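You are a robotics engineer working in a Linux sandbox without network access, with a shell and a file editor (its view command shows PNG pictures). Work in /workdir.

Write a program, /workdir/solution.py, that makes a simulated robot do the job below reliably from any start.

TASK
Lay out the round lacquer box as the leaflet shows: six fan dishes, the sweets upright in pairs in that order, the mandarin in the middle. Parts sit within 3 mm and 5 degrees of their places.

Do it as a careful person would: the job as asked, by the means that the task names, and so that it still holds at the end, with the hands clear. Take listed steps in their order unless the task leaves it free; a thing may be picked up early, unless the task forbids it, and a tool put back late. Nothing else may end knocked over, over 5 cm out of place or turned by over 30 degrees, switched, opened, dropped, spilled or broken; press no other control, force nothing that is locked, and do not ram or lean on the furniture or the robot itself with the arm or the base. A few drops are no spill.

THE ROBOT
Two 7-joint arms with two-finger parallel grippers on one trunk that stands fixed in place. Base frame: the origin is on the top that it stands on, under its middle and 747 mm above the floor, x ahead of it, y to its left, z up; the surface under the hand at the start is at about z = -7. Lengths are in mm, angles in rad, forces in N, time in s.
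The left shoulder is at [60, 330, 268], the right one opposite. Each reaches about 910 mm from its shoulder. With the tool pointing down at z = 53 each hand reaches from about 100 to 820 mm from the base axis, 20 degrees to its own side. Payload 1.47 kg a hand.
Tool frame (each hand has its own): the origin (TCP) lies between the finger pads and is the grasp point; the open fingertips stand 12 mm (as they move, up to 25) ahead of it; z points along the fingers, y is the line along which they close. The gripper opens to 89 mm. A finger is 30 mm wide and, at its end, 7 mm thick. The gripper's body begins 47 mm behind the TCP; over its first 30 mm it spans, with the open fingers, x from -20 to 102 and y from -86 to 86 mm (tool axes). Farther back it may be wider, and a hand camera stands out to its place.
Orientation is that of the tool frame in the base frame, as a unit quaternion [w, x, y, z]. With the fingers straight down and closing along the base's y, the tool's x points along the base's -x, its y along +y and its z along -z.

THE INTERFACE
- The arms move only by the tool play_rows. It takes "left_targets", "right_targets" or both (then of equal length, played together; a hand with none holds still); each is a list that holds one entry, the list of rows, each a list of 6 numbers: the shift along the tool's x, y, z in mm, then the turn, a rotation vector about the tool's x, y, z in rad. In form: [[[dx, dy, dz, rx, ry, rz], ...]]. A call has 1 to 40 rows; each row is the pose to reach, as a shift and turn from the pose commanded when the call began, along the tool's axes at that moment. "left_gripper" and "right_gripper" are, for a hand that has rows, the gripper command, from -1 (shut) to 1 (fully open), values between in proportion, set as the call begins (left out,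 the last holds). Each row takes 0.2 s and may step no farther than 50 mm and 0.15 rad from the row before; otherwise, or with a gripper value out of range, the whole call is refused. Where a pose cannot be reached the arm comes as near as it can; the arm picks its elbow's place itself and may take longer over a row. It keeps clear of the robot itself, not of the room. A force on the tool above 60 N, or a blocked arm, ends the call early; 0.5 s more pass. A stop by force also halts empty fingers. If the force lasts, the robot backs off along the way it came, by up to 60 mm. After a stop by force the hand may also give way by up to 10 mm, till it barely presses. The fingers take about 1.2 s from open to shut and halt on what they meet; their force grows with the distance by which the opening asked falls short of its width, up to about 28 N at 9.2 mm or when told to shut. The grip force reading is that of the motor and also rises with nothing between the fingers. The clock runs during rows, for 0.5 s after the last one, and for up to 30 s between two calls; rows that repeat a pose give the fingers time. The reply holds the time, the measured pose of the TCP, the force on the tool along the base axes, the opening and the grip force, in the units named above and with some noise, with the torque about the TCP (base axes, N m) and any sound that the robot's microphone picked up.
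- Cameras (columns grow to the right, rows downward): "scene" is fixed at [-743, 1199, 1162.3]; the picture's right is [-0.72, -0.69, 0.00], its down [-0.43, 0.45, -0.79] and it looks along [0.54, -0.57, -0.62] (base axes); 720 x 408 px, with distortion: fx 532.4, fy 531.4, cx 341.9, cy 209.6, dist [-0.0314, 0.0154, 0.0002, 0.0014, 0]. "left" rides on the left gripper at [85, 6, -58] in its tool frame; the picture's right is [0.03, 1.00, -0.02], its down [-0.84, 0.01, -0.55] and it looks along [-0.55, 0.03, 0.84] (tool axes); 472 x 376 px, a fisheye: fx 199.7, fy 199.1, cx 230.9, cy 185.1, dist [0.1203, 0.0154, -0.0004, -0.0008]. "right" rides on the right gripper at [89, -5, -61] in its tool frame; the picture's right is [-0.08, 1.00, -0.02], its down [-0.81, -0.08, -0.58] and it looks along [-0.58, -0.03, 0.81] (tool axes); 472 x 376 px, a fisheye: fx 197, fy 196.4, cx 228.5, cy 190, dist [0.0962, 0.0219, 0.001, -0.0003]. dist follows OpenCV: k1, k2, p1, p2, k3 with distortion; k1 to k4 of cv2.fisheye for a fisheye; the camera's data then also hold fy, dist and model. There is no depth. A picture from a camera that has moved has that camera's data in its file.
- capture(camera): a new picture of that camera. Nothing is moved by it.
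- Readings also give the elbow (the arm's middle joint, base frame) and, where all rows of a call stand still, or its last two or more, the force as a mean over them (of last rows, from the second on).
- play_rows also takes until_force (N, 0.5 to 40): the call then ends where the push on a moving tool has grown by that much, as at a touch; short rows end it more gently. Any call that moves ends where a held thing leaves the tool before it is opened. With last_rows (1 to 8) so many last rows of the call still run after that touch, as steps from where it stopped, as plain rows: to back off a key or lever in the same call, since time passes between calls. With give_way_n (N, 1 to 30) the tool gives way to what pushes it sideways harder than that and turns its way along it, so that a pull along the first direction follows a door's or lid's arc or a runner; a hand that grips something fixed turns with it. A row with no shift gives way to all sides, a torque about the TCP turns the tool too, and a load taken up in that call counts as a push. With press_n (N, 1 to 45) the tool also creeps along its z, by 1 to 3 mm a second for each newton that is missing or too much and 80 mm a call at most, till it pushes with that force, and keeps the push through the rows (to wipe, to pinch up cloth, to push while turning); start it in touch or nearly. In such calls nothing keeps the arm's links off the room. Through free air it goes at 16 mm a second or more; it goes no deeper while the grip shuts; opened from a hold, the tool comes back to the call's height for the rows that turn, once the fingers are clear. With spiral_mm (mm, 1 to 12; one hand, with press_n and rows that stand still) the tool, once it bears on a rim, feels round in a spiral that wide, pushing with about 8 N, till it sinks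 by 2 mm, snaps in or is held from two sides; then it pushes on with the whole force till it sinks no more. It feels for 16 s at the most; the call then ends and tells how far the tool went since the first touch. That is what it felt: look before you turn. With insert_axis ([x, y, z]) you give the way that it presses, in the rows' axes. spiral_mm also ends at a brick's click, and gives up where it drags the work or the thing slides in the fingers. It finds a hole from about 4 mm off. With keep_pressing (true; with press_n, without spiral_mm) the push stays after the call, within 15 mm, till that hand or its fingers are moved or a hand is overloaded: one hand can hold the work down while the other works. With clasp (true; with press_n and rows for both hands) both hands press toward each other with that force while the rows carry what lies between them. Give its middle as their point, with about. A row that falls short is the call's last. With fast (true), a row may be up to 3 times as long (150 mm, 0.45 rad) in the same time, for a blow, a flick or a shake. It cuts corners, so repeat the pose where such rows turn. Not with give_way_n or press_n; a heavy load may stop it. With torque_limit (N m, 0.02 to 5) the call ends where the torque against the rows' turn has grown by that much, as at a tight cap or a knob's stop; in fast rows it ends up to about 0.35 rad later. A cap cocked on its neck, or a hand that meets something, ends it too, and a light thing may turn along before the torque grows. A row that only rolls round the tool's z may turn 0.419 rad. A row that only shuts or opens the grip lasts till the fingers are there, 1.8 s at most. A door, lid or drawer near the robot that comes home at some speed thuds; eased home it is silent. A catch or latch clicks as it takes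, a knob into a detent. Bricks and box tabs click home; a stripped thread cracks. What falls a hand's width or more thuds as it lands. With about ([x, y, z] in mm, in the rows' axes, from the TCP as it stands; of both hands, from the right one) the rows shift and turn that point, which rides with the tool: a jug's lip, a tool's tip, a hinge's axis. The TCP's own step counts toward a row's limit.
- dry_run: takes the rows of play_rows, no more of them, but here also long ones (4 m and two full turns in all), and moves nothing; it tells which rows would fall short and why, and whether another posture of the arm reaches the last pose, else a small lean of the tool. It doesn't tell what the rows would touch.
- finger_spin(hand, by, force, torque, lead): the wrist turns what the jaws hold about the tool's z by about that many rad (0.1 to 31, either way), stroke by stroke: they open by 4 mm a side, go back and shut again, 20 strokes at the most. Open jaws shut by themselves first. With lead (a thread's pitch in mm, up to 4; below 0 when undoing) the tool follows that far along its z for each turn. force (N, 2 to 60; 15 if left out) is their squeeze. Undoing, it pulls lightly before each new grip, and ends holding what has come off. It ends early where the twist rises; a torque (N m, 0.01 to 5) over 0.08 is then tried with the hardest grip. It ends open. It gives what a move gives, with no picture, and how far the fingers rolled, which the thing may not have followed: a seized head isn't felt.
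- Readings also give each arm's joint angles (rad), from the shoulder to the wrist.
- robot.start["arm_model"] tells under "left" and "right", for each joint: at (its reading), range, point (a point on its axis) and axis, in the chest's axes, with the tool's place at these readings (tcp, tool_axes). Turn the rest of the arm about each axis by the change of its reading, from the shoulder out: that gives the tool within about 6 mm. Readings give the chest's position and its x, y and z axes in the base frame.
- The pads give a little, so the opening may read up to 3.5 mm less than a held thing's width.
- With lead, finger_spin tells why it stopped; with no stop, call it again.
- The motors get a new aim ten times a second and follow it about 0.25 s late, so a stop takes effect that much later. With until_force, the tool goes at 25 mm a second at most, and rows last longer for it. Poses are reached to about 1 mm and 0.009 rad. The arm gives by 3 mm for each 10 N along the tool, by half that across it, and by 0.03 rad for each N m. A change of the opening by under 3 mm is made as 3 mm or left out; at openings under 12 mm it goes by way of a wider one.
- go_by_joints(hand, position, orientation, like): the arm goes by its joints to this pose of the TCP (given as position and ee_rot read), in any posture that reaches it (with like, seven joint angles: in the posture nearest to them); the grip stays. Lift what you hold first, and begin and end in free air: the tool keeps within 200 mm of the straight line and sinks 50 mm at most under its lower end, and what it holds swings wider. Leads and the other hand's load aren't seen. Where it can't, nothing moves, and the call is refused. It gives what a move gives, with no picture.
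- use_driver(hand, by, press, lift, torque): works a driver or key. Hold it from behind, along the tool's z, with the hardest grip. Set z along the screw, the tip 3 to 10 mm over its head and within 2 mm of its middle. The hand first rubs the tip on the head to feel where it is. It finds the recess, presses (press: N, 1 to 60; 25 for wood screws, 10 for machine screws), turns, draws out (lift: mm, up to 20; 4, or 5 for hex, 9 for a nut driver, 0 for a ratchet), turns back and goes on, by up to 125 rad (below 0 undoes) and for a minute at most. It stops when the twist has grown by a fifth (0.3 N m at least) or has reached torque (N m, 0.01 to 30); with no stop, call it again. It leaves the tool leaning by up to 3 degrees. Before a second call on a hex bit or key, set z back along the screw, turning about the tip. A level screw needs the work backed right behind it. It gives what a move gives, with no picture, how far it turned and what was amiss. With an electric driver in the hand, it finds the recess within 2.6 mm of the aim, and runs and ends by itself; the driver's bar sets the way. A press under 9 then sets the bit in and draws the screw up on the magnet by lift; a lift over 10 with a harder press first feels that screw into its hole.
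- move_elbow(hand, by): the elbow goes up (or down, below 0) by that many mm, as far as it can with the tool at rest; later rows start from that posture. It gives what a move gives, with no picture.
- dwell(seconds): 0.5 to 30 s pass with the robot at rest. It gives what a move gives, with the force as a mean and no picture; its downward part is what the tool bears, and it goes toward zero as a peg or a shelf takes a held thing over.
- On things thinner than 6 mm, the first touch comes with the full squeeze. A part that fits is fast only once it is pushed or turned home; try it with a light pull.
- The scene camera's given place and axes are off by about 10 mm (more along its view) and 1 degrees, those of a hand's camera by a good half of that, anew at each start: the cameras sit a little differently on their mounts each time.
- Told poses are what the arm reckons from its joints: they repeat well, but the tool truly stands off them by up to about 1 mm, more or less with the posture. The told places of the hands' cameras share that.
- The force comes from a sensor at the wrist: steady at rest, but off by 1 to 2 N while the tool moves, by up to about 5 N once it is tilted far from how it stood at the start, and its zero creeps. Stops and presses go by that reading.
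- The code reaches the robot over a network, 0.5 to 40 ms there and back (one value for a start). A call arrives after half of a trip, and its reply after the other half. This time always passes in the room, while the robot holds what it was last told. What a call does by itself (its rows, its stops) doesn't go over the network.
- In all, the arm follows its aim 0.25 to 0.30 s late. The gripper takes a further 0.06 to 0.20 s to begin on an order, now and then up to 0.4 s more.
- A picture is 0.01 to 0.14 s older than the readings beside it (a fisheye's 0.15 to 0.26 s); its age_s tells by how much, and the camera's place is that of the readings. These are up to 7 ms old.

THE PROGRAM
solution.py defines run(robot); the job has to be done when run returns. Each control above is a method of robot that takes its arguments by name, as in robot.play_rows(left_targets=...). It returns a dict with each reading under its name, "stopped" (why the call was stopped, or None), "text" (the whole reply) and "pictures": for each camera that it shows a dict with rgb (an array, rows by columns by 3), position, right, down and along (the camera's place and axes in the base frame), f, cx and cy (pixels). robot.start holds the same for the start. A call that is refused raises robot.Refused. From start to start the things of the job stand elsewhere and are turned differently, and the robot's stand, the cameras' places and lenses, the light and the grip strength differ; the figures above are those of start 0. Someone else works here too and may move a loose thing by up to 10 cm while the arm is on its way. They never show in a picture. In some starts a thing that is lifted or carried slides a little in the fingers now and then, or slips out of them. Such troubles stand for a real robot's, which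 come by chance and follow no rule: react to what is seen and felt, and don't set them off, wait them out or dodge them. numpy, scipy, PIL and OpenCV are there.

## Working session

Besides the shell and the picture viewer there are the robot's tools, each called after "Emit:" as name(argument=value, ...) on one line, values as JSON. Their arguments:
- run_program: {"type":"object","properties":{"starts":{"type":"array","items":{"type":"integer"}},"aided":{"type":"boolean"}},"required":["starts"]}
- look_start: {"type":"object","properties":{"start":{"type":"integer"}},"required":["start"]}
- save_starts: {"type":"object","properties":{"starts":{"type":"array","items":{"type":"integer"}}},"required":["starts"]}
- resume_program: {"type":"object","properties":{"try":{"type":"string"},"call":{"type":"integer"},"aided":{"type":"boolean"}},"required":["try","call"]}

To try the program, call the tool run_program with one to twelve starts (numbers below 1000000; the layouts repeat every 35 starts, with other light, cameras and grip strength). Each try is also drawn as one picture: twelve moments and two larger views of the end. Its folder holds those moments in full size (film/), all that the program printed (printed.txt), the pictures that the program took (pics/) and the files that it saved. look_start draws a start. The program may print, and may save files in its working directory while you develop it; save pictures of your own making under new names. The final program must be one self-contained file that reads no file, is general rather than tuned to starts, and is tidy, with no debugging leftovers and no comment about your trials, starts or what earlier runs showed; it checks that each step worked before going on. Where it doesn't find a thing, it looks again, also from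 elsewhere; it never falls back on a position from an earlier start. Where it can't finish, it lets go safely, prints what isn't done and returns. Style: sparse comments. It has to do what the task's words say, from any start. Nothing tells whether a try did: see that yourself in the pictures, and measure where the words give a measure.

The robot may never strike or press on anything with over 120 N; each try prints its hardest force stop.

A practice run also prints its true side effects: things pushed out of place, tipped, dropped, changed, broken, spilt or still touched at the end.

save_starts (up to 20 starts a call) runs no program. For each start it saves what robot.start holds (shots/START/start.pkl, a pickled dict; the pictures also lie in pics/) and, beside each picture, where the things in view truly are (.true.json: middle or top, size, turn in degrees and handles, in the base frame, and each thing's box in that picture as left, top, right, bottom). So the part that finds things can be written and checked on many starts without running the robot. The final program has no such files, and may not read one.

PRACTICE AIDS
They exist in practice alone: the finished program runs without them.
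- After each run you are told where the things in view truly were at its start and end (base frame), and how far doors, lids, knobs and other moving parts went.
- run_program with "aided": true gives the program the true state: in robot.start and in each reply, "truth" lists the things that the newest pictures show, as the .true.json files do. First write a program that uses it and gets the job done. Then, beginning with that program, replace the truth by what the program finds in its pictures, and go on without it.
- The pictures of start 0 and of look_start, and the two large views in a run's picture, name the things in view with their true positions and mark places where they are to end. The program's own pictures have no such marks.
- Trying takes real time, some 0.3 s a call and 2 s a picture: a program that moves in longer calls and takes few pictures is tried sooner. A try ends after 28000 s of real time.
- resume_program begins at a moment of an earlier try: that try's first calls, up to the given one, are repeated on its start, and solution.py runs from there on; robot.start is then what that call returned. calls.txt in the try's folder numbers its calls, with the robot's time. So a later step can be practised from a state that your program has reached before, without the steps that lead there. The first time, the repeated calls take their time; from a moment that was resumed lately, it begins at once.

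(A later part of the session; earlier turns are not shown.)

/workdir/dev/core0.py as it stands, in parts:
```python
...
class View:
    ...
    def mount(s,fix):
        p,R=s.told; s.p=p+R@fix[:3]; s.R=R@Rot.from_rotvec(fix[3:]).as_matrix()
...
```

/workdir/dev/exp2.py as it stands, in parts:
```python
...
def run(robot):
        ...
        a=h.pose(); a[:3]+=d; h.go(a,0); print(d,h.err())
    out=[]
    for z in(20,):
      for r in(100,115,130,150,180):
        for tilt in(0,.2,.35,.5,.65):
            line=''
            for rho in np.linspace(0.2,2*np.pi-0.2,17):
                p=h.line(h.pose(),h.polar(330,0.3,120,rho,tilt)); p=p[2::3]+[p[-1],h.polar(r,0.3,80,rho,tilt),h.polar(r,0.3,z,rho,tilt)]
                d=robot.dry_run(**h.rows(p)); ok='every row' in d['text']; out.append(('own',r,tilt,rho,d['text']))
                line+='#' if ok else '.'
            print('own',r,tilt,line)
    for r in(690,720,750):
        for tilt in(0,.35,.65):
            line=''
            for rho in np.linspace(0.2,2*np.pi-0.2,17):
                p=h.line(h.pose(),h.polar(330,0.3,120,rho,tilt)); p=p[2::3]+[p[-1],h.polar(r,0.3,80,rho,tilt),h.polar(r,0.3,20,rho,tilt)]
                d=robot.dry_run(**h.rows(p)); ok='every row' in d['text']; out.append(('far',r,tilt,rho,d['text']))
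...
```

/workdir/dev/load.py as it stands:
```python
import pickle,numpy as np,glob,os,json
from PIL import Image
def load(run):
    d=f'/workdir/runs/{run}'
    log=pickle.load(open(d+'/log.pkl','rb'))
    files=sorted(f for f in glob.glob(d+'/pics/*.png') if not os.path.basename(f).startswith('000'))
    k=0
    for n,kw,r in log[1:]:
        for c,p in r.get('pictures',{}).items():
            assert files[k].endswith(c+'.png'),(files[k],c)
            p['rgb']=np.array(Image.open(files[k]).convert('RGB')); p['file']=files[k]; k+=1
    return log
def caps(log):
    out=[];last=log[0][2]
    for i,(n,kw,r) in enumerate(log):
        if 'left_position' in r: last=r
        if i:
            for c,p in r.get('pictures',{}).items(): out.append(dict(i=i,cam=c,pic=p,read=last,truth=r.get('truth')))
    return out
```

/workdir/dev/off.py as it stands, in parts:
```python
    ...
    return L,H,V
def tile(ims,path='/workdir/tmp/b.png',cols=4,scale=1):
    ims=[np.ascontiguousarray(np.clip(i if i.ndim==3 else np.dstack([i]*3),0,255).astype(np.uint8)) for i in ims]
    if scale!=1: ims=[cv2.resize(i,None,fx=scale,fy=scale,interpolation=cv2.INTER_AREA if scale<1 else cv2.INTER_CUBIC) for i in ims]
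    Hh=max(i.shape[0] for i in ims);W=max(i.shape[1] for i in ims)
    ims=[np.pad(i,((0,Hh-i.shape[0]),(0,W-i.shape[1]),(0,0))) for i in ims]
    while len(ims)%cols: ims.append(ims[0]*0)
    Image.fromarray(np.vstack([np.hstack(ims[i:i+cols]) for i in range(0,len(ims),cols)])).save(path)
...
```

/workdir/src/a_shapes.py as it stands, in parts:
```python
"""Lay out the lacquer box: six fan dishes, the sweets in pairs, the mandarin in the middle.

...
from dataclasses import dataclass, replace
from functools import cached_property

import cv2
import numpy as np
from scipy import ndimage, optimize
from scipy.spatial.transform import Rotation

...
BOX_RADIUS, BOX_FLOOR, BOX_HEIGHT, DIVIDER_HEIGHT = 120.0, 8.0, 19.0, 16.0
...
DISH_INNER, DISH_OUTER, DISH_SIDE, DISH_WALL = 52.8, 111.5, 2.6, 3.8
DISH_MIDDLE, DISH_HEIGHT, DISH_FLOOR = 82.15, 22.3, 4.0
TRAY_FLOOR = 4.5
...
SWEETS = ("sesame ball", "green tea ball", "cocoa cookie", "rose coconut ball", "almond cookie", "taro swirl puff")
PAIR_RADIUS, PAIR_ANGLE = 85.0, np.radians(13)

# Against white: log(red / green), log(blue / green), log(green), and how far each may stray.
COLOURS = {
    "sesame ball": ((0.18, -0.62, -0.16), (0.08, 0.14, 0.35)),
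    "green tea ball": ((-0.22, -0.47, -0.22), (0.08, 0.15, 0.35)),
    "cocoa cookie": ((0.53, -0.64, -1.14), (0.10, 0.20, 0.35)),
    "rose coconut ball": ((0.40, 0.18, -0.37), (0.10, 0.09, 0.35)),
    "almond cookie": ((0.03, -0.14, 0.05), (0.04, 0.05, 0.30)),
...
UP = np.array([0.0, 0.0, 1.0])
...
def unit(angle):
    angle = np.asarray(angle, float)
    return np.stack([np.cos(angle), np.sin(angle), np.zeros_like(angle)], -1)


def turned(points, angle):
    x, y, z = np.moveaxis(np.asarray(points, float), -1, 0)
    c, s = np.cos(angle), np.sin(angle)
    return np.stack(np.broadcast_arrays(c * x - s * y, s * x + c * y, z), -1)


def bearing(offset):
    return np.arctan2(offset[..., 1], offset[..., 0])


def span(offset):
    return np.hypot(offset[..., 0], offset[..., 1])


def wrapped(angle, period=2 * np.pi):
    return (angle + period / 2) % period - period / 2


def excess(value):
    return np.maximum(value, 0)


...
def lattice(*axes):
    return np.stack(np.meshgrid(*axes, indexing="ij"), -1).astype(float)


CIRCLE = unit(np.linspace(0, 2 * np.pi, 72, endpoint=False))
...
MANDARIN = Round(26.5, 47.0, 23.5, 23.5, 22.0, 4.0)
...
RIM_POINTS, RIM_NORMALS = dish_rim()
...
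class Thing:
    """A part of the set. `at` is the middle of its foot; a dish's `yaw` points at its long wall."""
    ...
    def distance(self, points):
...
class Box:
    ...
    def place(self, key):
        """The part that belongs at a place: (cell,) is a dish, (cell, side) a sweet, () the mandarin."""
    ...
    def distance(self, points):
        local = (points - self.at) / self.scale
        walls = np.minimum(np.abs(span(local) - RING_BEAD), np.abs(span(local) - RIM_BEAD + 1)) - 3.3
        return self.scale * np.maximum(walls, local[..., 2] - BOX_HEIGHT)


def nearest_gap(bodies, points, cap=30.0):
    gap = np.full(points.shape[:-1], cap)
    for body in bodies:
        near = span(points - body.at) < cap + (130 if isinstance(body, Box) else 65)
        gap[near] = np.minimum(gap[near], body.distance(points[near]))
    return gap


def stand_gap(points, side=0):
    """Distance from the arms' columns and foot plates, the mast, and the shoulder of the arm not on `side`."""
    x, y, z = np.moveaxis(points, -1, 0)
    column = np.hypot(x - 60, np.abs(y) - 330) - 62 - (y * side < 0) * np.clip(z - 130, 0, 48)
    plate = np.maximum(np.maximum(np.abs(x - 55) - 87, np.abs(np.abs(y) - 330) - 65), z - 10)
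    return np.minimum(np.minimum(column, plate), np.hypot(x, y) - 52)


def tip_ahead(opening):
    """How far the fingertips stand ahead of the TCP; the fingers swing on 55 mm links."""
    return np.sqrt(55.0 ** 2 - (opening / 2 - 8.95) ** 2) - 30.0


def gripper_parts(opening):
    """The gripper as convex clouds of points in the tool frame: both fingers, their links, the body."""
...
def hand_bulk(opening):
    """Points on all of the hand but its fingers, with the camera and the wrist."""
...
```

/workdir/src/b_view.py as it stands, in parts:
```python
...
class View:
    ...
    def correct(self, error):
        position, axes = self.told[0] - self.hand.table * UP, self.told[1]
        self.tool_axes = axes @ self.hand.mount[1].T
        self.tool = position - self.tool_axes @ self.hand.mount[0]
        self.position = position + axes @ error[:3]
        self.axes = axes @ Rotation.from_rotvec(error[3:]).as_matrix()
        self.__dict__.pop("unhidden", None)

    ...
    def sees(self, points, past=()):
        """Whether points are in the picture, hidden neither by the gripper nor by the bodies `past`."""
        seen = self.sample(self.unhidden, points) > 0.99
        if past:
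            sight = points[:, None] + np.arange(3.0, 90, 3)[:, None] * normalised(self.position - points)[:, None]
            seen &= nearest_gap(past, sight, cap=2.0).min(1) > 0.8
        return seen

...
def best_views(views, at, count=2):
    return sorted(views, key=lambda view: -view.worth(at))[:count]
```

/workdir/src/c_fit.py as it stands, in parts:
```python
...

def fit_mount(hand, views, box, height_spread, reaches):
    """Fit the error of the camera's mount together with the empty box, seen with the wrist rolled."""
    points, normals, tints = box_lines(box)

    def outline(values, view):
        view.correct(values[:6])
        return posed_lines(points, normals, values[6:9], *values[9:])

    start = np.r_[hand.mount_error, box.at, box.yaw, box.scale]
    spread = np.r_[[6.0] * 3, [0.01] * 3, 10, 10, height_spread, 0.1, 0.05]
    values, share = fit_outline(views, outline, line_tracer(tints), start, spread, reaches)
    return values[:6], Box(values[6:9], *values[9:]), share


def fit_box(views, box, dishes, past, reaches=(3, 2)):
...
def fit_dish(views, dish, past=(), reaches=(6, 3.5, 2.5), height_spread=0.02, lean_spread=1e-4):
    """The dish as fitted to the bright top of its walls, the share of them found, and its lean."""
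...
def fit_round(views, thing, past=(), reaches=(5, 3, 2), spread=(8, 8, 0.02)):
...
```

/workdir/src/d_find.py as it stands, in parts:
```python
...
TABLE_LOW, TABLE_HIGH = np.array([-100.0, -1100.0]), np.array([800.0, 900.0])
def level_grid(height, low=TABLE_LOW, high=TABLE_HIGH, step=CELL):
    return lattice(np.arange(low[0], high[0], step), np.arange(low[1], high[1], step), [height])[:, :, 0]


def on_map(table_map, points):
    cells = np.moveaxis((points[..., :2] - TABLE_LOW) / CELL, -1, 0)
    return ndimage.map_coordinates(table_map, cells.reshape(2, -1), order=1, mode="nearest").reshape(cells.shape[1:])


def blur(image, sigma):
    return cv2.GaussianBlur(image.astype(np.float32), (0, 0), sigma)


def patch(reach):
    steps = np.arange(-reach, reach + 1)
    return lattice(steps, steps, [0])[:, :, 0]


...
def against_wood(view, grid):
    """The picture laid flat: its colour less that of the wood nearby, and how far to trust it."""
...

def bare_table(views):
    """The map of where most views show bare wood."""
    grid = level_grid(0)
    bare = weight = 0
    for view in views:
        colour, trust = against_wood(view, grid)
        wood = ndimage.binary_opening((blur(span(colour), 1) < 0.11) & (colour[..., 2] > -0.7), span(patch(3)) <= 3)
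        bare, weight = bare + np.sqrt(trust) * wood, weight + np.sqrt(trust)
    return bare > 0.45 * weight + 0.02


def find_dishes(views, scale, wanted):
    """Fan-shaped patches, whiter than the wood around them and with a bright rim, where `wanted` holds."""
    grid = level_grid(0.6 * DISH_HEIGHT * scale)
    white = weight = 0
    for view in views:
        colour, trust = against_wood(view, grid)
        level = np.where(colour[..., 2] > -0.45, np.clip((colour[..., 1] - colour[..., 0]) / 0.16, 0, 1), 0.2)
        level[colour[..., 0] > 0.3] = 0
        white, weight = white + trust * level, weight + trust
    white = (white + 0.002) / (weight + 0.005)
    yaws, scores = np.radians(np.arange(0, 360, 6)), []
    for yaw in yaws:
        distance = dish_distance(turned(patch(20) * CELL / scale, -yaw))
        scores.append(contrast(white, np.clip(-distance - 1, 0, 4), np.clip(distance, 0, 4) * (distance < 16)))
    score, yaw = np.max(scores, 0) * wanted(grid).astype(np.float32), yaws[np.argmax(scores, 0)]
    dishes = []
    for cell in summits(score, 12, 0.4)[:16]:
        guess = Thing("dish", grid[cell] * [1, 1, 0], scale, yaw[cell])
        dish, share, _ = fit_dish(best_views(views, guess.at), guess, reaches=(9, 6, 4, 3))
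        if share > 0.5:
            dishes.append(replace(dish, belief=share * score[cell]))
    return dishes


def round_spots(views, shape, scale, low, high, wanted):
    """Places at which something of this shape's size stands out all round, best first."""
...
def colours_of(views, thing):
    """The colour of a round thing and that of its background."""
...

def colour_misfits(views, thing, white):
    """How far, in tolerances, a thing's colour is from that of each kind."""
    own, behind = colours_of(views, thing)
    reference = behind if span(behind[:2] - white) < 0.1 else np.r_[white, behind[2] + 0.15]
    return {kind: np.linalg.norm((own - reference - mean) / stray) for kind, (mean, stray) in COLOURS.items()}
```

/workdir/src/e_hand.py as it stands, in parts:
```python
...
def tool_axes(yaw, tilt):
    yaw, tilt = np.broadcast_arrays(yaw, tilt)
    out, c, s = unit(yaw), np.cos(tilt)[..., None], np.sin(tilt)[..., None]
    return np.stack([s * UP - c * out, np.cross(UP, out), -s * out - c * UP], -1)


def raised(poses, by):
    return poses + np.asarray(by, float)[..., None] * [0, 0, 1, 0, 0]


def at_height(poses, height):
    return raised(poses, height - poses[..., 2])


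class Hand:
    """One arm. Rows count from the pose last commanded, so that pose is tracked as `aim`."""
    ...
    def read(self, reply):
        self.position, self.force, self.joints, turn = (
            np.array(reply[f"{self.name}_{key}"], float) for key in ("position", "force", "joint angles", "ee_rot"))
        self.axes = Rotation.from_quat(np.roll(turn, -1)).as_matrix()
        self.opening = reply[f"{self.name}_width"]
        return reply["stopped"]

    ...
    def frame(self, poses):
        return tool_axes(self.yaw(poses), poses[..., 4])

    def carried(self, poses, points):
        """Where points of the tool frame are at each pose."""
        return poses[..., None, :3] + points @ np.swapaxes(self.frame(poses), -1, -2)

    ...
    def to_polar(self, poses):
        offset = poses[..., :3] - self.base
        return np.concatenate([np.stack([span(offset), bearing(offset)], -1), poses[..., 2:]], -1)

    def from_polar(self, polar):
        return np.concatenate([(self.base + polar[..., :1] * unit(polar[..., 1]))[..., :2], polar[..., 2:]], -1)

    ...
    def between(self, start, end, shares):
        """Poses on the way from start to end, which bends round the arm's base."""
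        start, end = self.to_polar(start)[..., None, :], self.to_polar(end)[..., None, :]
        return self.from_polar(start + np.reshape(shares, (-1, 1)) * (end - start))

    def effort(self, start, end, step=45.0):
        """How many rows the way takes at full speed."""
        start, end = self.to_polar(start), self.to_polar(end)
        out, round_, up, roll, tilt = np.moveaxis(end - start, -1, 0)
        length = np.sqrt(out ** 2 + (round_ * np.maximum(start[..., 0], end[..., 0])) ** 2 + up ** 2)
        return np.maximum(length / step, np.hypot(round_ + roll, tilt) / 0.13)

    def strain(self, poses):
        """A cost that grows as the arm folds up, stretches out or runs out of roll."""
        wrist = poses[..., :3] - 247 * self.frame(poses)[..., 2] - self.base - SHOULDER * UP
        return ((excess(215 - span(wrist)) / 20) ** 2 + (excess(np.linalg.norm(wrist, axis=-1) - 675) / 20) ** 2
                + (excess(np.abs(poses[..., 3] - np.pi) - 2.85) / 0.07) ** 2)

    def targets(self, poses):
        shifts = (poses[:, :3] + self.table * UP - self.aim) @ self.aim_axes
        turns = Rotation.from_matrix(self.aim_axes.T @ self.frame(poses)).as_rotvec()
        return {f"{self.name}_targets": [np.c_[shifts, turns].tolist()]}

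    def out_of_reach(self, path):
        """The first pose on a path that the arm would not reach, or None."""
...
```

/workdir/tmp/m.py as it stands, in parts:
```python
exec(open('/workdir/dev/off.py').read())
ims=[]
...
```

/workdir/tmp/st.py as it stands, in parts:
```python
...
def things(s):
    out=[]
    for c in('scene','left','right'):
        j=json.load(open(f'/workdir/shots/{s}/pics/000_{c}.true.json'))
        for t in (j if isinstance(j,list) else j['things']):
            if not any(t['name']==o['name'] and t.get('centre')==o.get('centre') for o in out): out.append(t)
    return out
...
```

```bash
cd /workdir && python - <<'EOF'
p='/workdir/src/d_find.py'; s=open(p).read()
a=s.index('def bare_table(views):'); b=s.index('def find_dishes')
s=s[:a]+'''class Room:
    """Distances from whatever else stands about. Space is free where a view sees table or set through it."""
    STEP, TOP = 8.0, 240.0

    def __init__(self, views, known):
        table = level_grid(0)
        known = known(table).astype(np.float32)
        grid = level_grid(0, step=self.STEP)[:, :, None] + np.arange(0, self.TOP, self.STEP)[:, None] * UP
        free = np.zeros(grid.shape[:3], bool)
        for view in views:
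            colour, _ = against_wood(view, table)
            wood = ndimage.binary_opening((blur(span(colour), 1) < 0.11) & (colour[..., 2] > -0.7), span(patch(2)) <= 2)
            over = table + (view.position - table) * 25 / view.position[2]
            ground = (wood | (known + on_map(known, over) > 0.5)) & view.sees(table)
            behind = view.position + (grid - view.position) * view.position[2] / (view.position[2] - grid[..., 2:])
            free |= on_map(ground.astype(np.float32), behind) > 0.8
        free = np.logical_or.accumulate(free, axis=2)
        self.field = self.STEP * (ndimage.distance_transform_edt(free) - ndimage.distance_transform_edt(~free))

    def gap(self, points):
        cells = (points - np.r_[TABLE_LOW, 0]).reshape(-1, 3).T / self.STEP
        gap = ndimage.map_coordinates(self.field, cells, order=1, mode="nearest").reshape(points.shape[:-1])
        return np.maximum(gap, points[..., 2] - self.TOP - 60)


'''+s[b:]
s=s.replace('cells.reshape(2, -1), order=1, mode="nearest")','cells.reshape(2, -1), order=1)')
s+='''

def find_rounds(views, kinds, scale, around, reach, floor, wanted):
    """For each spot that may be one of these kinds: the thing of each kind as it fits there."""
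    shapes = {Thing(kind, around, scale).shape: kind for kind in kinds}
    found = []
    for spot in round_spots(views, next(iter(shapes)), scale, around[:2] - reach, around[:2] + reach, wanted):
        fits = {shape: fit_round(best_views(views, spot), Thing(kind, spot + floor(spot) * UP, scale))
                for shape, kind in shapes.items()}
        if max(share for _, share in fits.values()) > 0.55:
            fits = [fits[Thing(kind, spot, scale).shape] for kind in kinds]
            found.append([replace(thing, kind=kind, belief=share) for kind, (thing, share) in zip(kinds, fits)])
    return found


def name_rounds(views, found, white):
    """Share the kinds out among the spots, by colour and outline."""
    if not found:
        return []
    costs = np.array([[colour_misfit(best_views(views, thing.at), thing, white) + 4 * (1 - thing.belief)
                       for thing in fits] for fits in found])
    pairs = zip(*optimize.linear_sum_assignment(np.minimum(costs, 5)))
    return [found[spot][kind] for spot, kind in pairs if costs[spot, kind] < 5]
'''
s=s.replace('''def colour_misfits(views, thing, white):
    """How far, in tolerances, a thing's colour is from that of each kind."""''','''def colour_misfit(views, thing, white):
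    """How far, in tolerances, a thing's colour is from that of its kind."""''')
s=s.replace('''    return {kind: np.linalg.norm((own - reference - mean) / stray) for kind, (mean, stray) in COLOURS.items()}''','''    mean, stray = COLOURS[thing.kind]
    return np.linalg.norm((own - reference - mean) / stray)''')
open(p,'w').write(s)
p='/workdir/src/c_fit.py'; s=open(p).read()
s=s.replace('''    start = np.r_[hand.mount_error, box.at, box.yaw, box.scale]''','''    start = np.r_[error, box.at, box.yaw, box.scale]''').replace('def fit_mount(hand, views, box,','def fit_mount(views, error, box,')
s=s.replace('''start, spread, reaches)
    return values[:6], Box''','''start, spread, reaches)
    for view in views:
        view.correct(values[:6])
    return values[:6], Box''')
open(p,'w').write(s)
EOF
cat > src/f_scene.py <<'EOF'


class Scene:
    """What is known of the table: the box, the parts of the set, and the room around them."""

    def __init__(self):
        self.box = self.room = self.white = self.tray = None
        self.things = []

    def placed(self, key):
        return next((thing for thing in self.things if thing.place == key), None)

    def loose(self, kind):
        return [thing for thing in self.things if thing.kind == kind and thing.place is None]

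    def dishes_in_box(self):
        return [thing for thing in self.things if thing.kind == "dish" and thing.place is not None]

    def unseen(self, kinds):
        """One entry for each part of these kinds whose whereabouts are not known."""
        known = [thing.kind for thing in self.things]
        return [kind for kind in kinds for _ in range(len(PLACES[kind]) - known.count(kind))]

    def bodies(self, near, without=None, reach=190):
        return [self.box] + [thing for thing in self.things if thing is not without and span(thing.at - near) < reach]

    def tray_gap(self, points):
        """Level distance from the part of the tray that the sweets were found on."""
        if self.tray is None:
            return np.full(points.shape[:-1], 999.0)
        return (points[..., :2] @ self.tray[:, :2].T + self.tray[:, 2]).max(-1)

    def set_gap(self, points, without=None):
        """Level distance from the box and the parts."""
        gap = span(points - self.box.at) - BOX_RADIUS * self.box.scale
        for thing in self.things:
            if thing is not without:
                gap = np.minimum(gap, thing.distance(points * [1, 1, 0] + (thing.at[2] + 2) * UP))
        return gap

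    def covered(self, points):
        on_plate = stand_gap(points * [1, 1, 0]) < 10
        return (self.set_gap(points) < 10) | (self.tray_gap(points) < 60) | on_plate

    def floor(self, at):
        """The height at which a round thing stands at this place."""
        height = TRAY_FLOOR if self.tray_gap(at) < 25 else 0.0
        if span(at - self.box.at) < BOX_RADIUS * self.box.scale:
            height = BOX_FLOOR + DISH_FLOOR * (span(at - self.box.at) > DISH_INNER * self.box.scale)
        return height * self.box.scale

    def target(self, key):
        """A part in its place. A sweet's place lies halfway between what the box and its dish say."""
        target = self.box.place(key)
        dish = self.placed(key[:1]) if len(key) == 2 else None
        if dish:
            cell = self.box.place(key[:1])
            by_dish = dish.at + turned(target.at - cell.at, dish.yaw - cell.yaw)
            target.at[:2] = (target.at + by_dish)[:2] / 2
        return target

    def move_box(self, box):
        for thing in self.things:
            if span(thing.at - self.box.at) < BOX_RADIUS * box.scale:
                thing.at = box.at + turned(thing.at - self.box.at, box.yaw - self.box.yaw)
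                thing.yaw += box.yaw - self.box.yaw
        self.box = box

    def track_box(self, views, held=()):
        """Fit the box anew; False if it is not about where it was."""
        past = self.bodies(self.box.at)[1:] + list(held)
        box, share = fit_box(views, self.box, self.dishes_in_box(), past)
        if share > 0.55:
            self.move_box(box)
        return share > 0.55

    def track(self, views, thing):
        """Fit a part anew; False if it is not about where it was."""
        past = self.bodies(thing.at, thing, 130)
        if thing.kind == "dish":
            fitted, share, _ = fit_dish(views, thing, past, (3, 2) if thing.place else (8, 5, 3, 2.5))
        else:
            fitted, share = fit_round(views, thing, past)
            share *= colour_misfit(views, fitted, self.white) < 5
        if share > 0.5:
            thing.at, thing.yaw = fitted.at, fitted.yaw
        return share > 0.5

    def detect(self, views, kind, around, reach):
        """Forget the loose parts like `kind` around a place, and find them there afresh."""
        kinds, scale = SWEETS if kind in SWEETS else (kind,), self.box.scale
        self.things = [thing for thing in self.things
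                       if thing.place is not None or thing.kind not in kinds or span(thing.at - around) > reach]
        kept = [thing.at for thing in self.things if kind == "dish" or thing.kind != "dish"]

        def wanted(points):
            apart = np.min([span(points - at) for at in kept] + [stand_gap(points + 20 * UP) + 15], 0)
            rim = np.abs(span(points - self.box.at) - BOX_RADIUS * scale)
            return (span(points - around) < reach + 10) & (apart > 22) & ((rim > 14) | (kind == "dish"))

        missing = self.unseen(kinds)
        if kind == "dish":
            self.things += sorted(find_dishes(views, scale, wanted), key=lambda dish: -dish.belief)[:len(missing)]
        elif missing:
            first = kind in SWEETS and self.tray is None
            floor = (lambda at: TRAY_FLOOR * scale) if first else self.floor
            found = find_rounds(views, missing, scale, around, reach + 40, floor, wanted)
            if first and found:
                self.white = np.median([colours_of(views, fits[0])[1, :2] for fits in found[:10]], 0)
            self.things += name_rounds(views, found, self.white)

    def outline_tray(self):
        sweets = np.array([thing.at for thing in self.things if thing.kind in SWEETS])
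        self.tray = ConvexHull((sweets[:, None] + CIRCLE[::6]).reshape(-1, 3)[:, :2]).equations
EOF
cat > src/g_plan.py <<'EOF'


TILTS = (0.0, 0.2, 0.35, 0.5, 0.65, 0.85)
HOVER, CARRY = 60.0, 47.0
COST_LIMIT = 14.0


@dataclass(frozen=True, eq=False)
class Grasp:
    """How a part sits in the hand: its foot from the TCP and its yaw, both against the tool's yaw."""
    tilt: float
    offset: np.ndarray
    turn: float
    width: float
    tight: float
    loose: float
    cost: float

    def poses(self, hand, at, yaws):
        return hand.poses(at - turned(self.offset, yaws), yaws, self.tilt)

    def held(self, thing, tcp, yaw):
        return replace(thing, at=tcp + turned(self.offset, yaw), yaw=yaw + self.turn)


@dataclass(eq=False)
class Move:
    cost: float
    hand: Hand
    thing: Thing
    grasp: Grasp
    opening: float
    pick: np.ndarray
    target: Thing
    put: np.ndarray


def round_grasps(thing):
    shape = thing.shape
    width = 2 * shape.radius * thing.scale
    tight, loose = width - shape.squeeze, width + (8 if shape is MANDARIN else 1)
    for tilt in TILTS:
        for along in (-9,) if tilt > 0.3 else (0,) if shape is MANDARIN else (-7, 0, 7):
            offset = tool_axes(0, tilt) @ [along, 0, tip_ahead(tight) - 4] - thing.scale * shape.grip_height * UP
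            yield Grasp(tilt, offset, 0.0, width, tight, loose, 2 * tilt + 10 * excess(tilt - 0.6) + abs(along) / 25)


def dish_grasps(dish, to_box):
    """Across the dish, by as much as stands above the box; or, only to shift it, deeper or by one wall."""
    scale = dish.scale
    holds = [([-1.1, 0, DISH_HEIGHT], 0.0, 60.7, 9.0 if to_box else 14.0, 0.0)]
    if not to_box:
        holds += [(RIM_POINTS[k], bearing(RIM_NORMALS[k]), 5.0, 13.0, 2.0) for k in (7, 15, 23, 54, 73)]
    for point, closing, width, depth, cost in holds:
        for tilt in TILTS[:3] if to_box else TILTS:
            slope = max(np.tan(tilt), 1e-6)
            to_middle = (scale * depth * slope - min(30 * np.cos(tilt), scale * depth / slope)) / 2
            on_rim = tool_axes(0, tilt) @ [-15, 0, tip_ahead(scale * width - 2)] + [to_middle, 0, scale * depth]
            for turn in (np.pi / 2 - closing, -np.pi / 2 - closing):
                yield Grasp(tilt, on_rim - scale * turned(point, turn), turn, scale * width, scale * width - 10,
                            scale * width + 7, cost + 3 * tilt + 15 * excess(slope - depth / 30))


def shortfall(gaps, wanted, leeway):
    return (excess(wanted - gaps.min(-1)) / leeway) ** 2


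def finger_points(opening):
    return np.concatenate(gripper_parts(opening)[:2])


class Planner:
    """Chooses hand, grasp, place and route by one cost: strain on the arm and nearness to anything."""

    def __init__(self, scene, hands):
        self.scene, self.hands = scene, hands
        self.failed = []

    def risk(self, hand, poses, opening, bodies):
        bulk = hand.carried(poses, hand_bulk(opening))
        return (hand.strain(poses) + shortfall(stand_gap(bulk, hand.side), 16, 6) + shortfall(bulk[..., 2], 25, 4)
                + shortfall(nearest_gap(bodies, bulk, 10.0), 10, 3) + np.sqrt(shortfall(self.scene.room.gap(bulk), 20, 12)))

    def finger_risk(self, hand, poses, opening, bodies, wanted, leeway):
        fingers = hand.carried(poses, finger_points(opening))
        return shortfall(np.minimum(nearest_gap(bodies, fingers, wanted), stand_gap(fingers)), wanted, leeway)

    def misgiving(self, hand, poses):
        """A cost for poses like those that have already failed."""
        return sum(weight * np.exp(-(((poses - pose) / [20, 20, 60, 0.3, 0.1]) ** 2).sum(-1))
                   for other, pose, weight in self.failed if other is hand)

    def route(self, hand, start, goal, opening, level, load=None, without=None):
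        """Waypoints to a goal, at least as high as `level`, turning where there is room to."""
        a, b = hand.to_polar(start), hand.to_polar(goal)
        routes = []
        for lift in (0, 35, 80, 160, 230):
            up, over = (at_height(end, max(end[2], min(level + lift, HIGH))) for end in (a, b))
            routes.append([up, up, over, over])
            for share in (0.0, 0.5, 1.0):
                radius, azimuth = a[:2] + share * (b[:2] - a[:2])
                for via in (np.clip(radius, 280, 560), 260, 380, 500):
                    routes.append([up, np.r_[via, azimuth, up[2:]], np.r_[via, azimuth, over[2:]], over])
        routes = hand.from_polar(np.array([[a, *route, b] for route in routes]))
        points = finger_points(opening)[::8] if load is None else load
        bodies = self.scene.bodies(start[:3], without, 2000)
        lengths = hand.effort(routes[:, :-1], routes[:, 1:]).sum(1) / 20
        lengths += excess(routes[:, 1, 2] - level) / (300 if load is None else 80)

        def risk(poses):
            low = hand.carried(poses, points)
            gaps = np.minimum(nearest_gap(bodies, low, 5.0), stand_gap(low, hand.side) - 5)
            return (self.risk(hand, poses, opening, []) + shortfall(gaps, 5, 1.5)
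                    + np.sqrt(shortfall(self.scene.room.gap(low), 10, 8)))

        at_ends = risk(np.array([start, goal]))
        best, choice = np.inf, 0
        for index in np.argsort(lengths, kind="stable"):
            if lengths[index] < best:
                poses = hand.between(routes[index, :-1], routes[index, 1:], np.linspace(0, 1, 13)[1:]).reshape(-1, 5)
                excused = [cost * (span(poses - end) < 25) for cost, end in zip(at_ends, (start, goal))]
                cost = lengths[index] + excess(risk(poses) - np.maximum(*excused)).max()
                best, choice = min((best, choice), (cost, index))
        return list(routes[choice, 1:])

    def carry_route(self, hand, thing, grasp, start, put):
        level = CARRY * thing.scale - grasp.offset[2]
        outline = RIM_POINTS[::3] * [1, 1, 0] if thing.kind == "dish" else thing.shape.radius * CIRCLE[::6]
        load = (grasp.offset + thing.scale * turned(outline, grasp.turn)) @ tool_axes(0, grasp.tilt)
        start = at_height(start, max(level, start[2]))
        return [start] + self.route(hand, start, at_height(put, level), grasp.width, level, load, thing)

    def viewpoints(self, at, height, turn, current):
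        """A hand and two of its poses, rolled apart, from which its camera looks down on a place."""
        options = []
        for hand in self.hands:
            yaws = turn + np.linspace(0, 2 * np.pi, 16, endpoint=False)
            ideal = hand.poses(at * [1, 1, 0] + height * UP - tool_axes(yaws, 0.3) @ hand.mount[0], yaws, 0.3)
            polar = hand.to_polar(ideal)
            polar[:, 0] = np.clip(polar[:, 0], 230, 640)
            poses = hand.from_polar(polar)
            costs = self.risk(hand, poses, FULLY_OPEN, []) + span(poses - ideal) / 60 + 0.5 * (hand is not current)
            apart = np.abs(poses[:, None, 3] - poses[:, 3])
            pairs = costs[:, None] + costs + np.abs(apart - 2.0) / 2 + np.abs(poses[:, None, 3] - hand.pose[3]) / 20
            options.append((pairs.min(), hand, poses[list(np.unravel_index(pairs.argmin(), pairs.shape))]))
        return min(options, key=lambda option: option[0])[1:]

    def picks(self, hand, thing, grasp, yaws):
        """The poses at which a part can be taken, with the best opening for each and its cost."""
        poses, bodies = grasp.poses(hand, thing.at, yaws), self.scene.bodies(thing.at, thing)
        openings = grasp.width + np.array([14, 8, 3])
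        costs = np.array([self.finger_risk(hand, poses, opening, bodies, wanted, 1.2) + cost
                          for opening, wanted, cost in zip(openings, (3.0, 2.5, 0.5), (0, 0.4, 4))])
        cost = costs.min(0) + self.risk(hand, poses, openings[0], bodies) + self.misgiving(hand, poses)
        return poses, openings[costs.argmin(0)], cost

    def puts(self, hand, thing, grasp, target):
        """The poses at which a part can be set down, and their costs."""
        bodies = self.scene.bodies(target.at, thing)
        yaws, inward = np.radians(np.arange(0, 360, 30)), np.zeros(12)
        if target.place and thing.kind == "dish":
            yaws, inward = np.array([target.yaw - grasp.turn]), np.zeros(1)
        elif target.place:
            askew, flip, inward = lattice(np.radians(np.arange(-25, 26, 5)), [-1, 1], [0, 0.6, 1.2]).reshape(-1, 3).T
            yaws = target.yaw + flip * np.pi / 2 + askew
        poses = grasp.poses(hand, target.at - inward[:, None] * unit(target.yaw), yaws)
        cost = self.risk(hand, poses, grasp.loose, bodies) + self.misgiving(hand, poses) + 0.7 * inward ** 2
        return poses, cost + self.finger_risk(hand, poses, grasp.loose, bodies, 1.0, 0.8)

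    def spare_places(self, thing, targets):
        """Free spots, on the table or for a sweet on the tray, from where some hand can go on to the box."""
        scene, spots = self.scene, level_grid(0, step=12).reshape(-1, 3)
        room = {"dish": 75, "mandarin": 50}.get(thing.kind, 30)
        if thing.kind in SWEETS:
            gaps = np.where(scene.tray_gap(spots) < 0, scene.set_gap(spots, thing), 0)
        else:
            gaps = np.min([scene.set_gap(spots, thing), scene.tray_gap(spots) - 60, stand_gap(spots), scene.room.gap(spots)], 0)

        def stretch(hand, at):
            return excess(np.abs(span(at - hand.base) - 440) - 190) / 15

        onward = np.min([stretch(hand, spots) + min(stretch(hand, target.at) for target in targets)
                         for hand in self.hands], 0)
        costs = onward + excess(room - gaps) + span(spots - thing.at) / 200 + 99 * (span(spots - thing.at) < 25)
        places = []
        while len(places) < 5 and gaps[costs.argmin()] > room - 6:
            spot = spots[costs.argmin()]
            places.append(replace(thing, at=spot + scene.floor(spot) * UP, place=None))
            costs[span(spots - spot) < 50] = np.inf
        return places

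    def moves(self, things, targets, current):
        moves = []
        for hand, thing in product(self.hands, things):
            is_dish = thing.kind == "dish"
            for grasp in dish_grasps(thing, targets[0].place) if is_dish else round_grasps(thing):
                yaws = np.array([thing.yaw - grasp.turn]) if is_dish else np.radians(np.arange(0, 360, 7.5))
                yaws = yaws[hand.strain(grasp.poses(hand, thing.at, yaws)) < COST_LIMIT]
                if not len(yaws):
                    continue
                picks, openings, pick_costs = self.picks(hand, thing, grasp, yaws)
                pick_costs += grasp.cost + 0.6 * (hand is not current) + np.abs(picks[:, 3] - hand.pose[3]) / 25
                for target in targets if pick_costs.min() < COST_LIMIT else []:
                    puts, put_costs = self.puts(hand, thing, grasp, target)
                    costs = pick_costs[:, None] + put_costs + hand.effort(picks[:, None], puts) / 80
                    moves += [Move(costs[k].min(), hand, thing, grasp, openings[k], picks[k], target, puts[costs[k].argmin()])
                              for k in np.argsort(costs.min(1))[:8]]
        return [move for move in moves if move.cost < COST_LIMIT]

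    def reachable(self, moves):
        """The cheapest of the moves that the arm can make from where it is, or None."""
        known, found = len(self.failed), None
        for _ in range(min(len(moves), 14)):
            move = min(moves, key=lambda m: m.cost + self.misgiving(m.hand, np.array([m.pick, m.put])).sum()
                       if len(self.failed) > known else m.cost)
            moves.remove(move)
            hand, hover = move.hand, raised(move.pick, HOVER)
            path = self.route(hand, hand.pose, hover, move.opening, hover[2]) + [move.pick]
            short = hand.out_of_reach(path + self.carry_route(hand, move.thing, move.grasp, move.pick, move.put) + [move.put])
            if short is None:
                found = move
                break
            self.failed.append((hand, min((move.pick, move.put), key=lambda pose: span(pose - short)), 6.0))
        del self.failed[known:]
        return found

    def plan(self, things, targets, current):
        """A move that brings one of the parts to a target, or else to a handier spot."""
        move = self.reachable(self.moves(things, targets, current))
        for thing in things if move is None else []:
            spares = self.spare_places(thing, targets)
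            move = move or (self.reachable(self.moves([thing], spares, current)) if spares else None)
        return move
EOF
python - <<'EOF'
p='/workdir/src/a_shapes.py'; s=open(p).read()
s=s.replace("from functools import cached_property\n","from functools import cached_property\nfrom itertools import product\n")
s=s.replace("from scipy.spatial.transform import Rotation","from scipy.spatial import ConvexHull\nfrom scipy.spatial.transform import Rotation")
s=s.replace('''PAIR_RADIUS, PAIR_ANGLE = 85.0, np.radians(13)
''','''PAIR_RADIUS, PAIR_ANGLE = 85.0, np.radians(13)
PLACES = {"dish": [(cell,) for cell in range(6)],
          **{kind: [(cell, -1), (cell, 1)] for cell, kind in enumerate(SWEETS)},
          "mandarin": [()]}
''')
open(p,'w').write(s)
EOF
```

```text
(no output)
```

```bash
cd /workdir && cat > tmp/p.py <<'EOF'
exec(open('/workdir/dev/off.py').read())
sys.path.insert(0,'/workdir/tmp'); from st import things
import time
class FakeRobot:
    def __init__(s,st): s.start=pickle.load(open(f'/workdir/shots/{st}/start.pkl','rb'))
    def dry_run(s,**k):
        assert len(list(k.values())[0][0])<=40
        return {'text':'every row'}
class NoRoom:
    def gap(s,p): return np.full(p.shape[:-1],200.)
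for st in map(int,sys.argv[1:]):
    R=FakeRobot(st); H=[Hand(R,n) for n in('left','right')]; S=Scene(); S.room=NoRoom(); T=things(st)
    b=[t for t in T if 'box' in t['name']][0]; sc=b['size'][0]/240
    S.box=Box(np.r_[b['centre'][:2],0],-np.pi/2+wrapped(np.radians(b['yaw'])+np.pi/2,SIXTH),sc)
    for t in T:
        if 'dish' in t['name']:
            y=np.radians(t['yaw']+90); S.things.append(Thing('dish',np.r_[t['centre'][:2],0]+2.85*sc*unit(y),sc,y))
        elif t['name'] in SWEETS: S.things.append(Thing(t['name'],np.r_[t['centre'][:2],4.5*sc],sc))
    S.outline_tray(); P=Planner(S,H); cur=H[0]; o=f'{st}:'; t0=time.time()
    for kind in PLACES:
        n=0
        while S.loose(kind) and n<9:
            n+=1
            m=P.plan(S.loose(kind),[S.target(k) for k in PLACES[kind] if not S.placed(k)],cur)
            if m is None: o+=f' FAIL{[x.at[:2].round() for x in S.loose(kind)]}'; break
            cur=m.hand
            if kind=='dish' or m.cost>3 or m.target.place is None or len(sys.argv)<4: o+=f" {kind[0]}{m.hand.name[0].upper()}{m.cost:.1f}"+(f"t{m.grasp.tilt}" if m.grasp.tilt else '')+(f'>relay{m.grasp.width:.0f}' if m.target.place is None else '')
            h=m.grasp.held(m.thing,m.put[:3],cur.yaw(m.put)); m.thing.at,m.thing.yaw,m.thing.place=h.at,h.yaw,m.target.place
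            if len(sys.argv)<4 and kind in SWEETS: o+=f"[in{span(h.at-m.target.at):.1f} sk{np.degrees(wrapped(cur.yaw(m.put)-m.target.yaw-np.pi/2,np.pi)):.0f} u{m.grasp.offset[0]:.0f}]"
            cur.aim=m.put[:3]+80*UP; cur.aim_axes=cur.frame(m.put); cur.joints[6]=cur.side*(m.put[3]-np.pi)
    print(o,f'{time.time()-t0:.0f}s',flush=True)
EOF
timeout 500 python tmp/p.py 0 19
```

```text
0: dL0.1 dL0.1 dL0.2 dL0.2 dL0.3 dL4.0t0.35 sL0.7[in0.6 sk-5 u7] gL0.8[in0.6 sk5 u-7] gL0.8[in0.6 sk-5 u7] cL2.2[in1.2 sk5 u-7] cL2.3[in1.2 sk-5 u7] rL0.8[in0.6 sk-5 u-7] rL0.9[in0.6 sk5 u-7] aL2.2[in1.2 sk-5 u-7] aL2.3[in1.2 sk5 u7] 8s
19: dL0.1 dL0.1 dL0.2 dL0.4 dL2.9t0.35 dR7.8t0.35 sR2.0[in1.2 sk-5 u7] sR2.0[in1.2 sk5 u-7] gR2.0[in1.2 sk5 u-7] gR2.1[in1.2 sk-5 u-7] cR5.3[in1.2 sk5 u7] cR5.4[in1.2 sk-5 u-7] rR2.1[in1.2 sk5 u7] rR2.1[in1.2 sk-5 u-7] aR5.5t0.65[in1.2 sk0 u-6] 8s
```

```bash
cd /workdir && (timeout 560 python tmp/p.py $(seq 1 17) > tmp/p1.txt 2>&1 & timeout 560 python tmp/p.py $(seq 18 34) > tmp/p2.txt 2>&1; wait); cat tmp/p1.txt tmp/p2.txt | sed -E 's/ d[LR]0\.[0-9]+( |$)/ /g; s/ d[LR]0\.[0-9]+( |$)/ /g; s/ d[LR]0\.[0-9]+( |$)/ /g'
```

```text
1: dL3.1t0.35 rR3.4t0.65 aR3.3t0.5 8s
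2: dL2.4t0.35 cR5.7 cR5.7 rL4.0t0.65 aL5.8t0.65 8s
3: dL11.4 cR3.1 cR3.1 aR3.7t0.35 5s
4: dL3.1t0.35>relay5 cL6.0t0.65 cL6.1t0.65 aL6.0t0.65 8s
5: dL0.7t0.2 dL0.8t0.2 cR5.5 cR5.6t0.65 aR5.5 5s
6: dR1.0 cL5.7t0.65 cL5.6t0.65 aL5.5 8s
7: dL10.9t0.35 sR3.1t0.35 cL4.6t0.35 cL4.7t0.65 aL4.1 7s
8: dR1.7t0.2 cR3.3 cR3.3 aR3.4 6s
9: dL1.7t0.2 sR3.1 gR4.2t0.65 cR5.9t0.65 cR5.9t0.65 rL3.7t0.35 aL5.9t0.65 7s
10: dL5.4t0.35>relay5 aR4.0t0.5 7s
11: dR1.1t0.2 dR1.3t0.2 aR3.2t0.35 5s
12: cR3.3 cR3.4 aR3.3 6s
13: dL1.4t0.2 dR2.7t0.2 cR4.3 cR4.3 aR4.7t0.35 5s
14: dR0.7t0.2 cR3.4 cR3.8 aR3.5 8s
15: dR0.8t0.2 dR2.2 dR0.0>relay56 dR0.0>relay56 dR0.0>relay56 dR0.0>relay56 cR6.0t0.65 cR6.0t0.65 rR5.4t0.65 rR5.5 8s
16: dL1.4t0.2 cL5.7 cL5.7 aL5.7 8s
17: dR3.0t0.35 cR3.9 cR4.5t0.35 aR4.6 5s
18: dL2.3t0.35 cL5.7 cL5.8t0.65 aL5.8t0.65 9s
19: dL2.9t0.35 dR7.8t0.35 cR5.3 cR5.4 aR5.5t0.65 8s
20: dL2.3t0.35 dR3.0t0.35 cR3.7 cR3.7 aR3.6 8s
21: dL0.7t0.2 cR4.1 cR4.1 aR4.1 5s
22: dL0.9t0.2 dL2.4t0.35 cR3.1 cR3.1 aR3.1 8s
23: dL0.7t0.2 cR3.5 cR3.6 aR4.2t0.35 5s
24: dR2.3t0.35 dL9.0t0.35 cR4.4 cR4.4 rR3.7 aR5.0t0.65 5s
25: dR3.8t0.35>relay5 sR4.2t0.65 cR4.1 cR4.2 aR4.7t0.65 7s
26: cR5.0 cR5.0 aR5.3t0.65 5s
27: dR1.0t0.2 cR4.0 cR4.0 aR4.0 8s
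28: 7s
29: dR7.2t0.5>relay5 cR4.6 cR4.6 aR4.7 5s
30: dR1.6t0.2 dR4.6 dR1.0t0.2>relay56 dR0.6t0.2>relay56 dR0.6t0.2>relay56 dR0.6t0.2>relay56 cR6.0t0.35 cR6.4t0.65 rR3.6 rR5.7t0.65 8s
31: cR3.0 rR4.7t0.65 6s
32: dL0.7t0.2 dL4.8t0.35 cR5.9t0.65 cR5.9t0.65 rR3.1t0.2 aR5.9t0.65 7s
33: cL3.5 cR7.4t0.85 aR4.0t0.5 7s
34: dR6.9t0.35 4s
```

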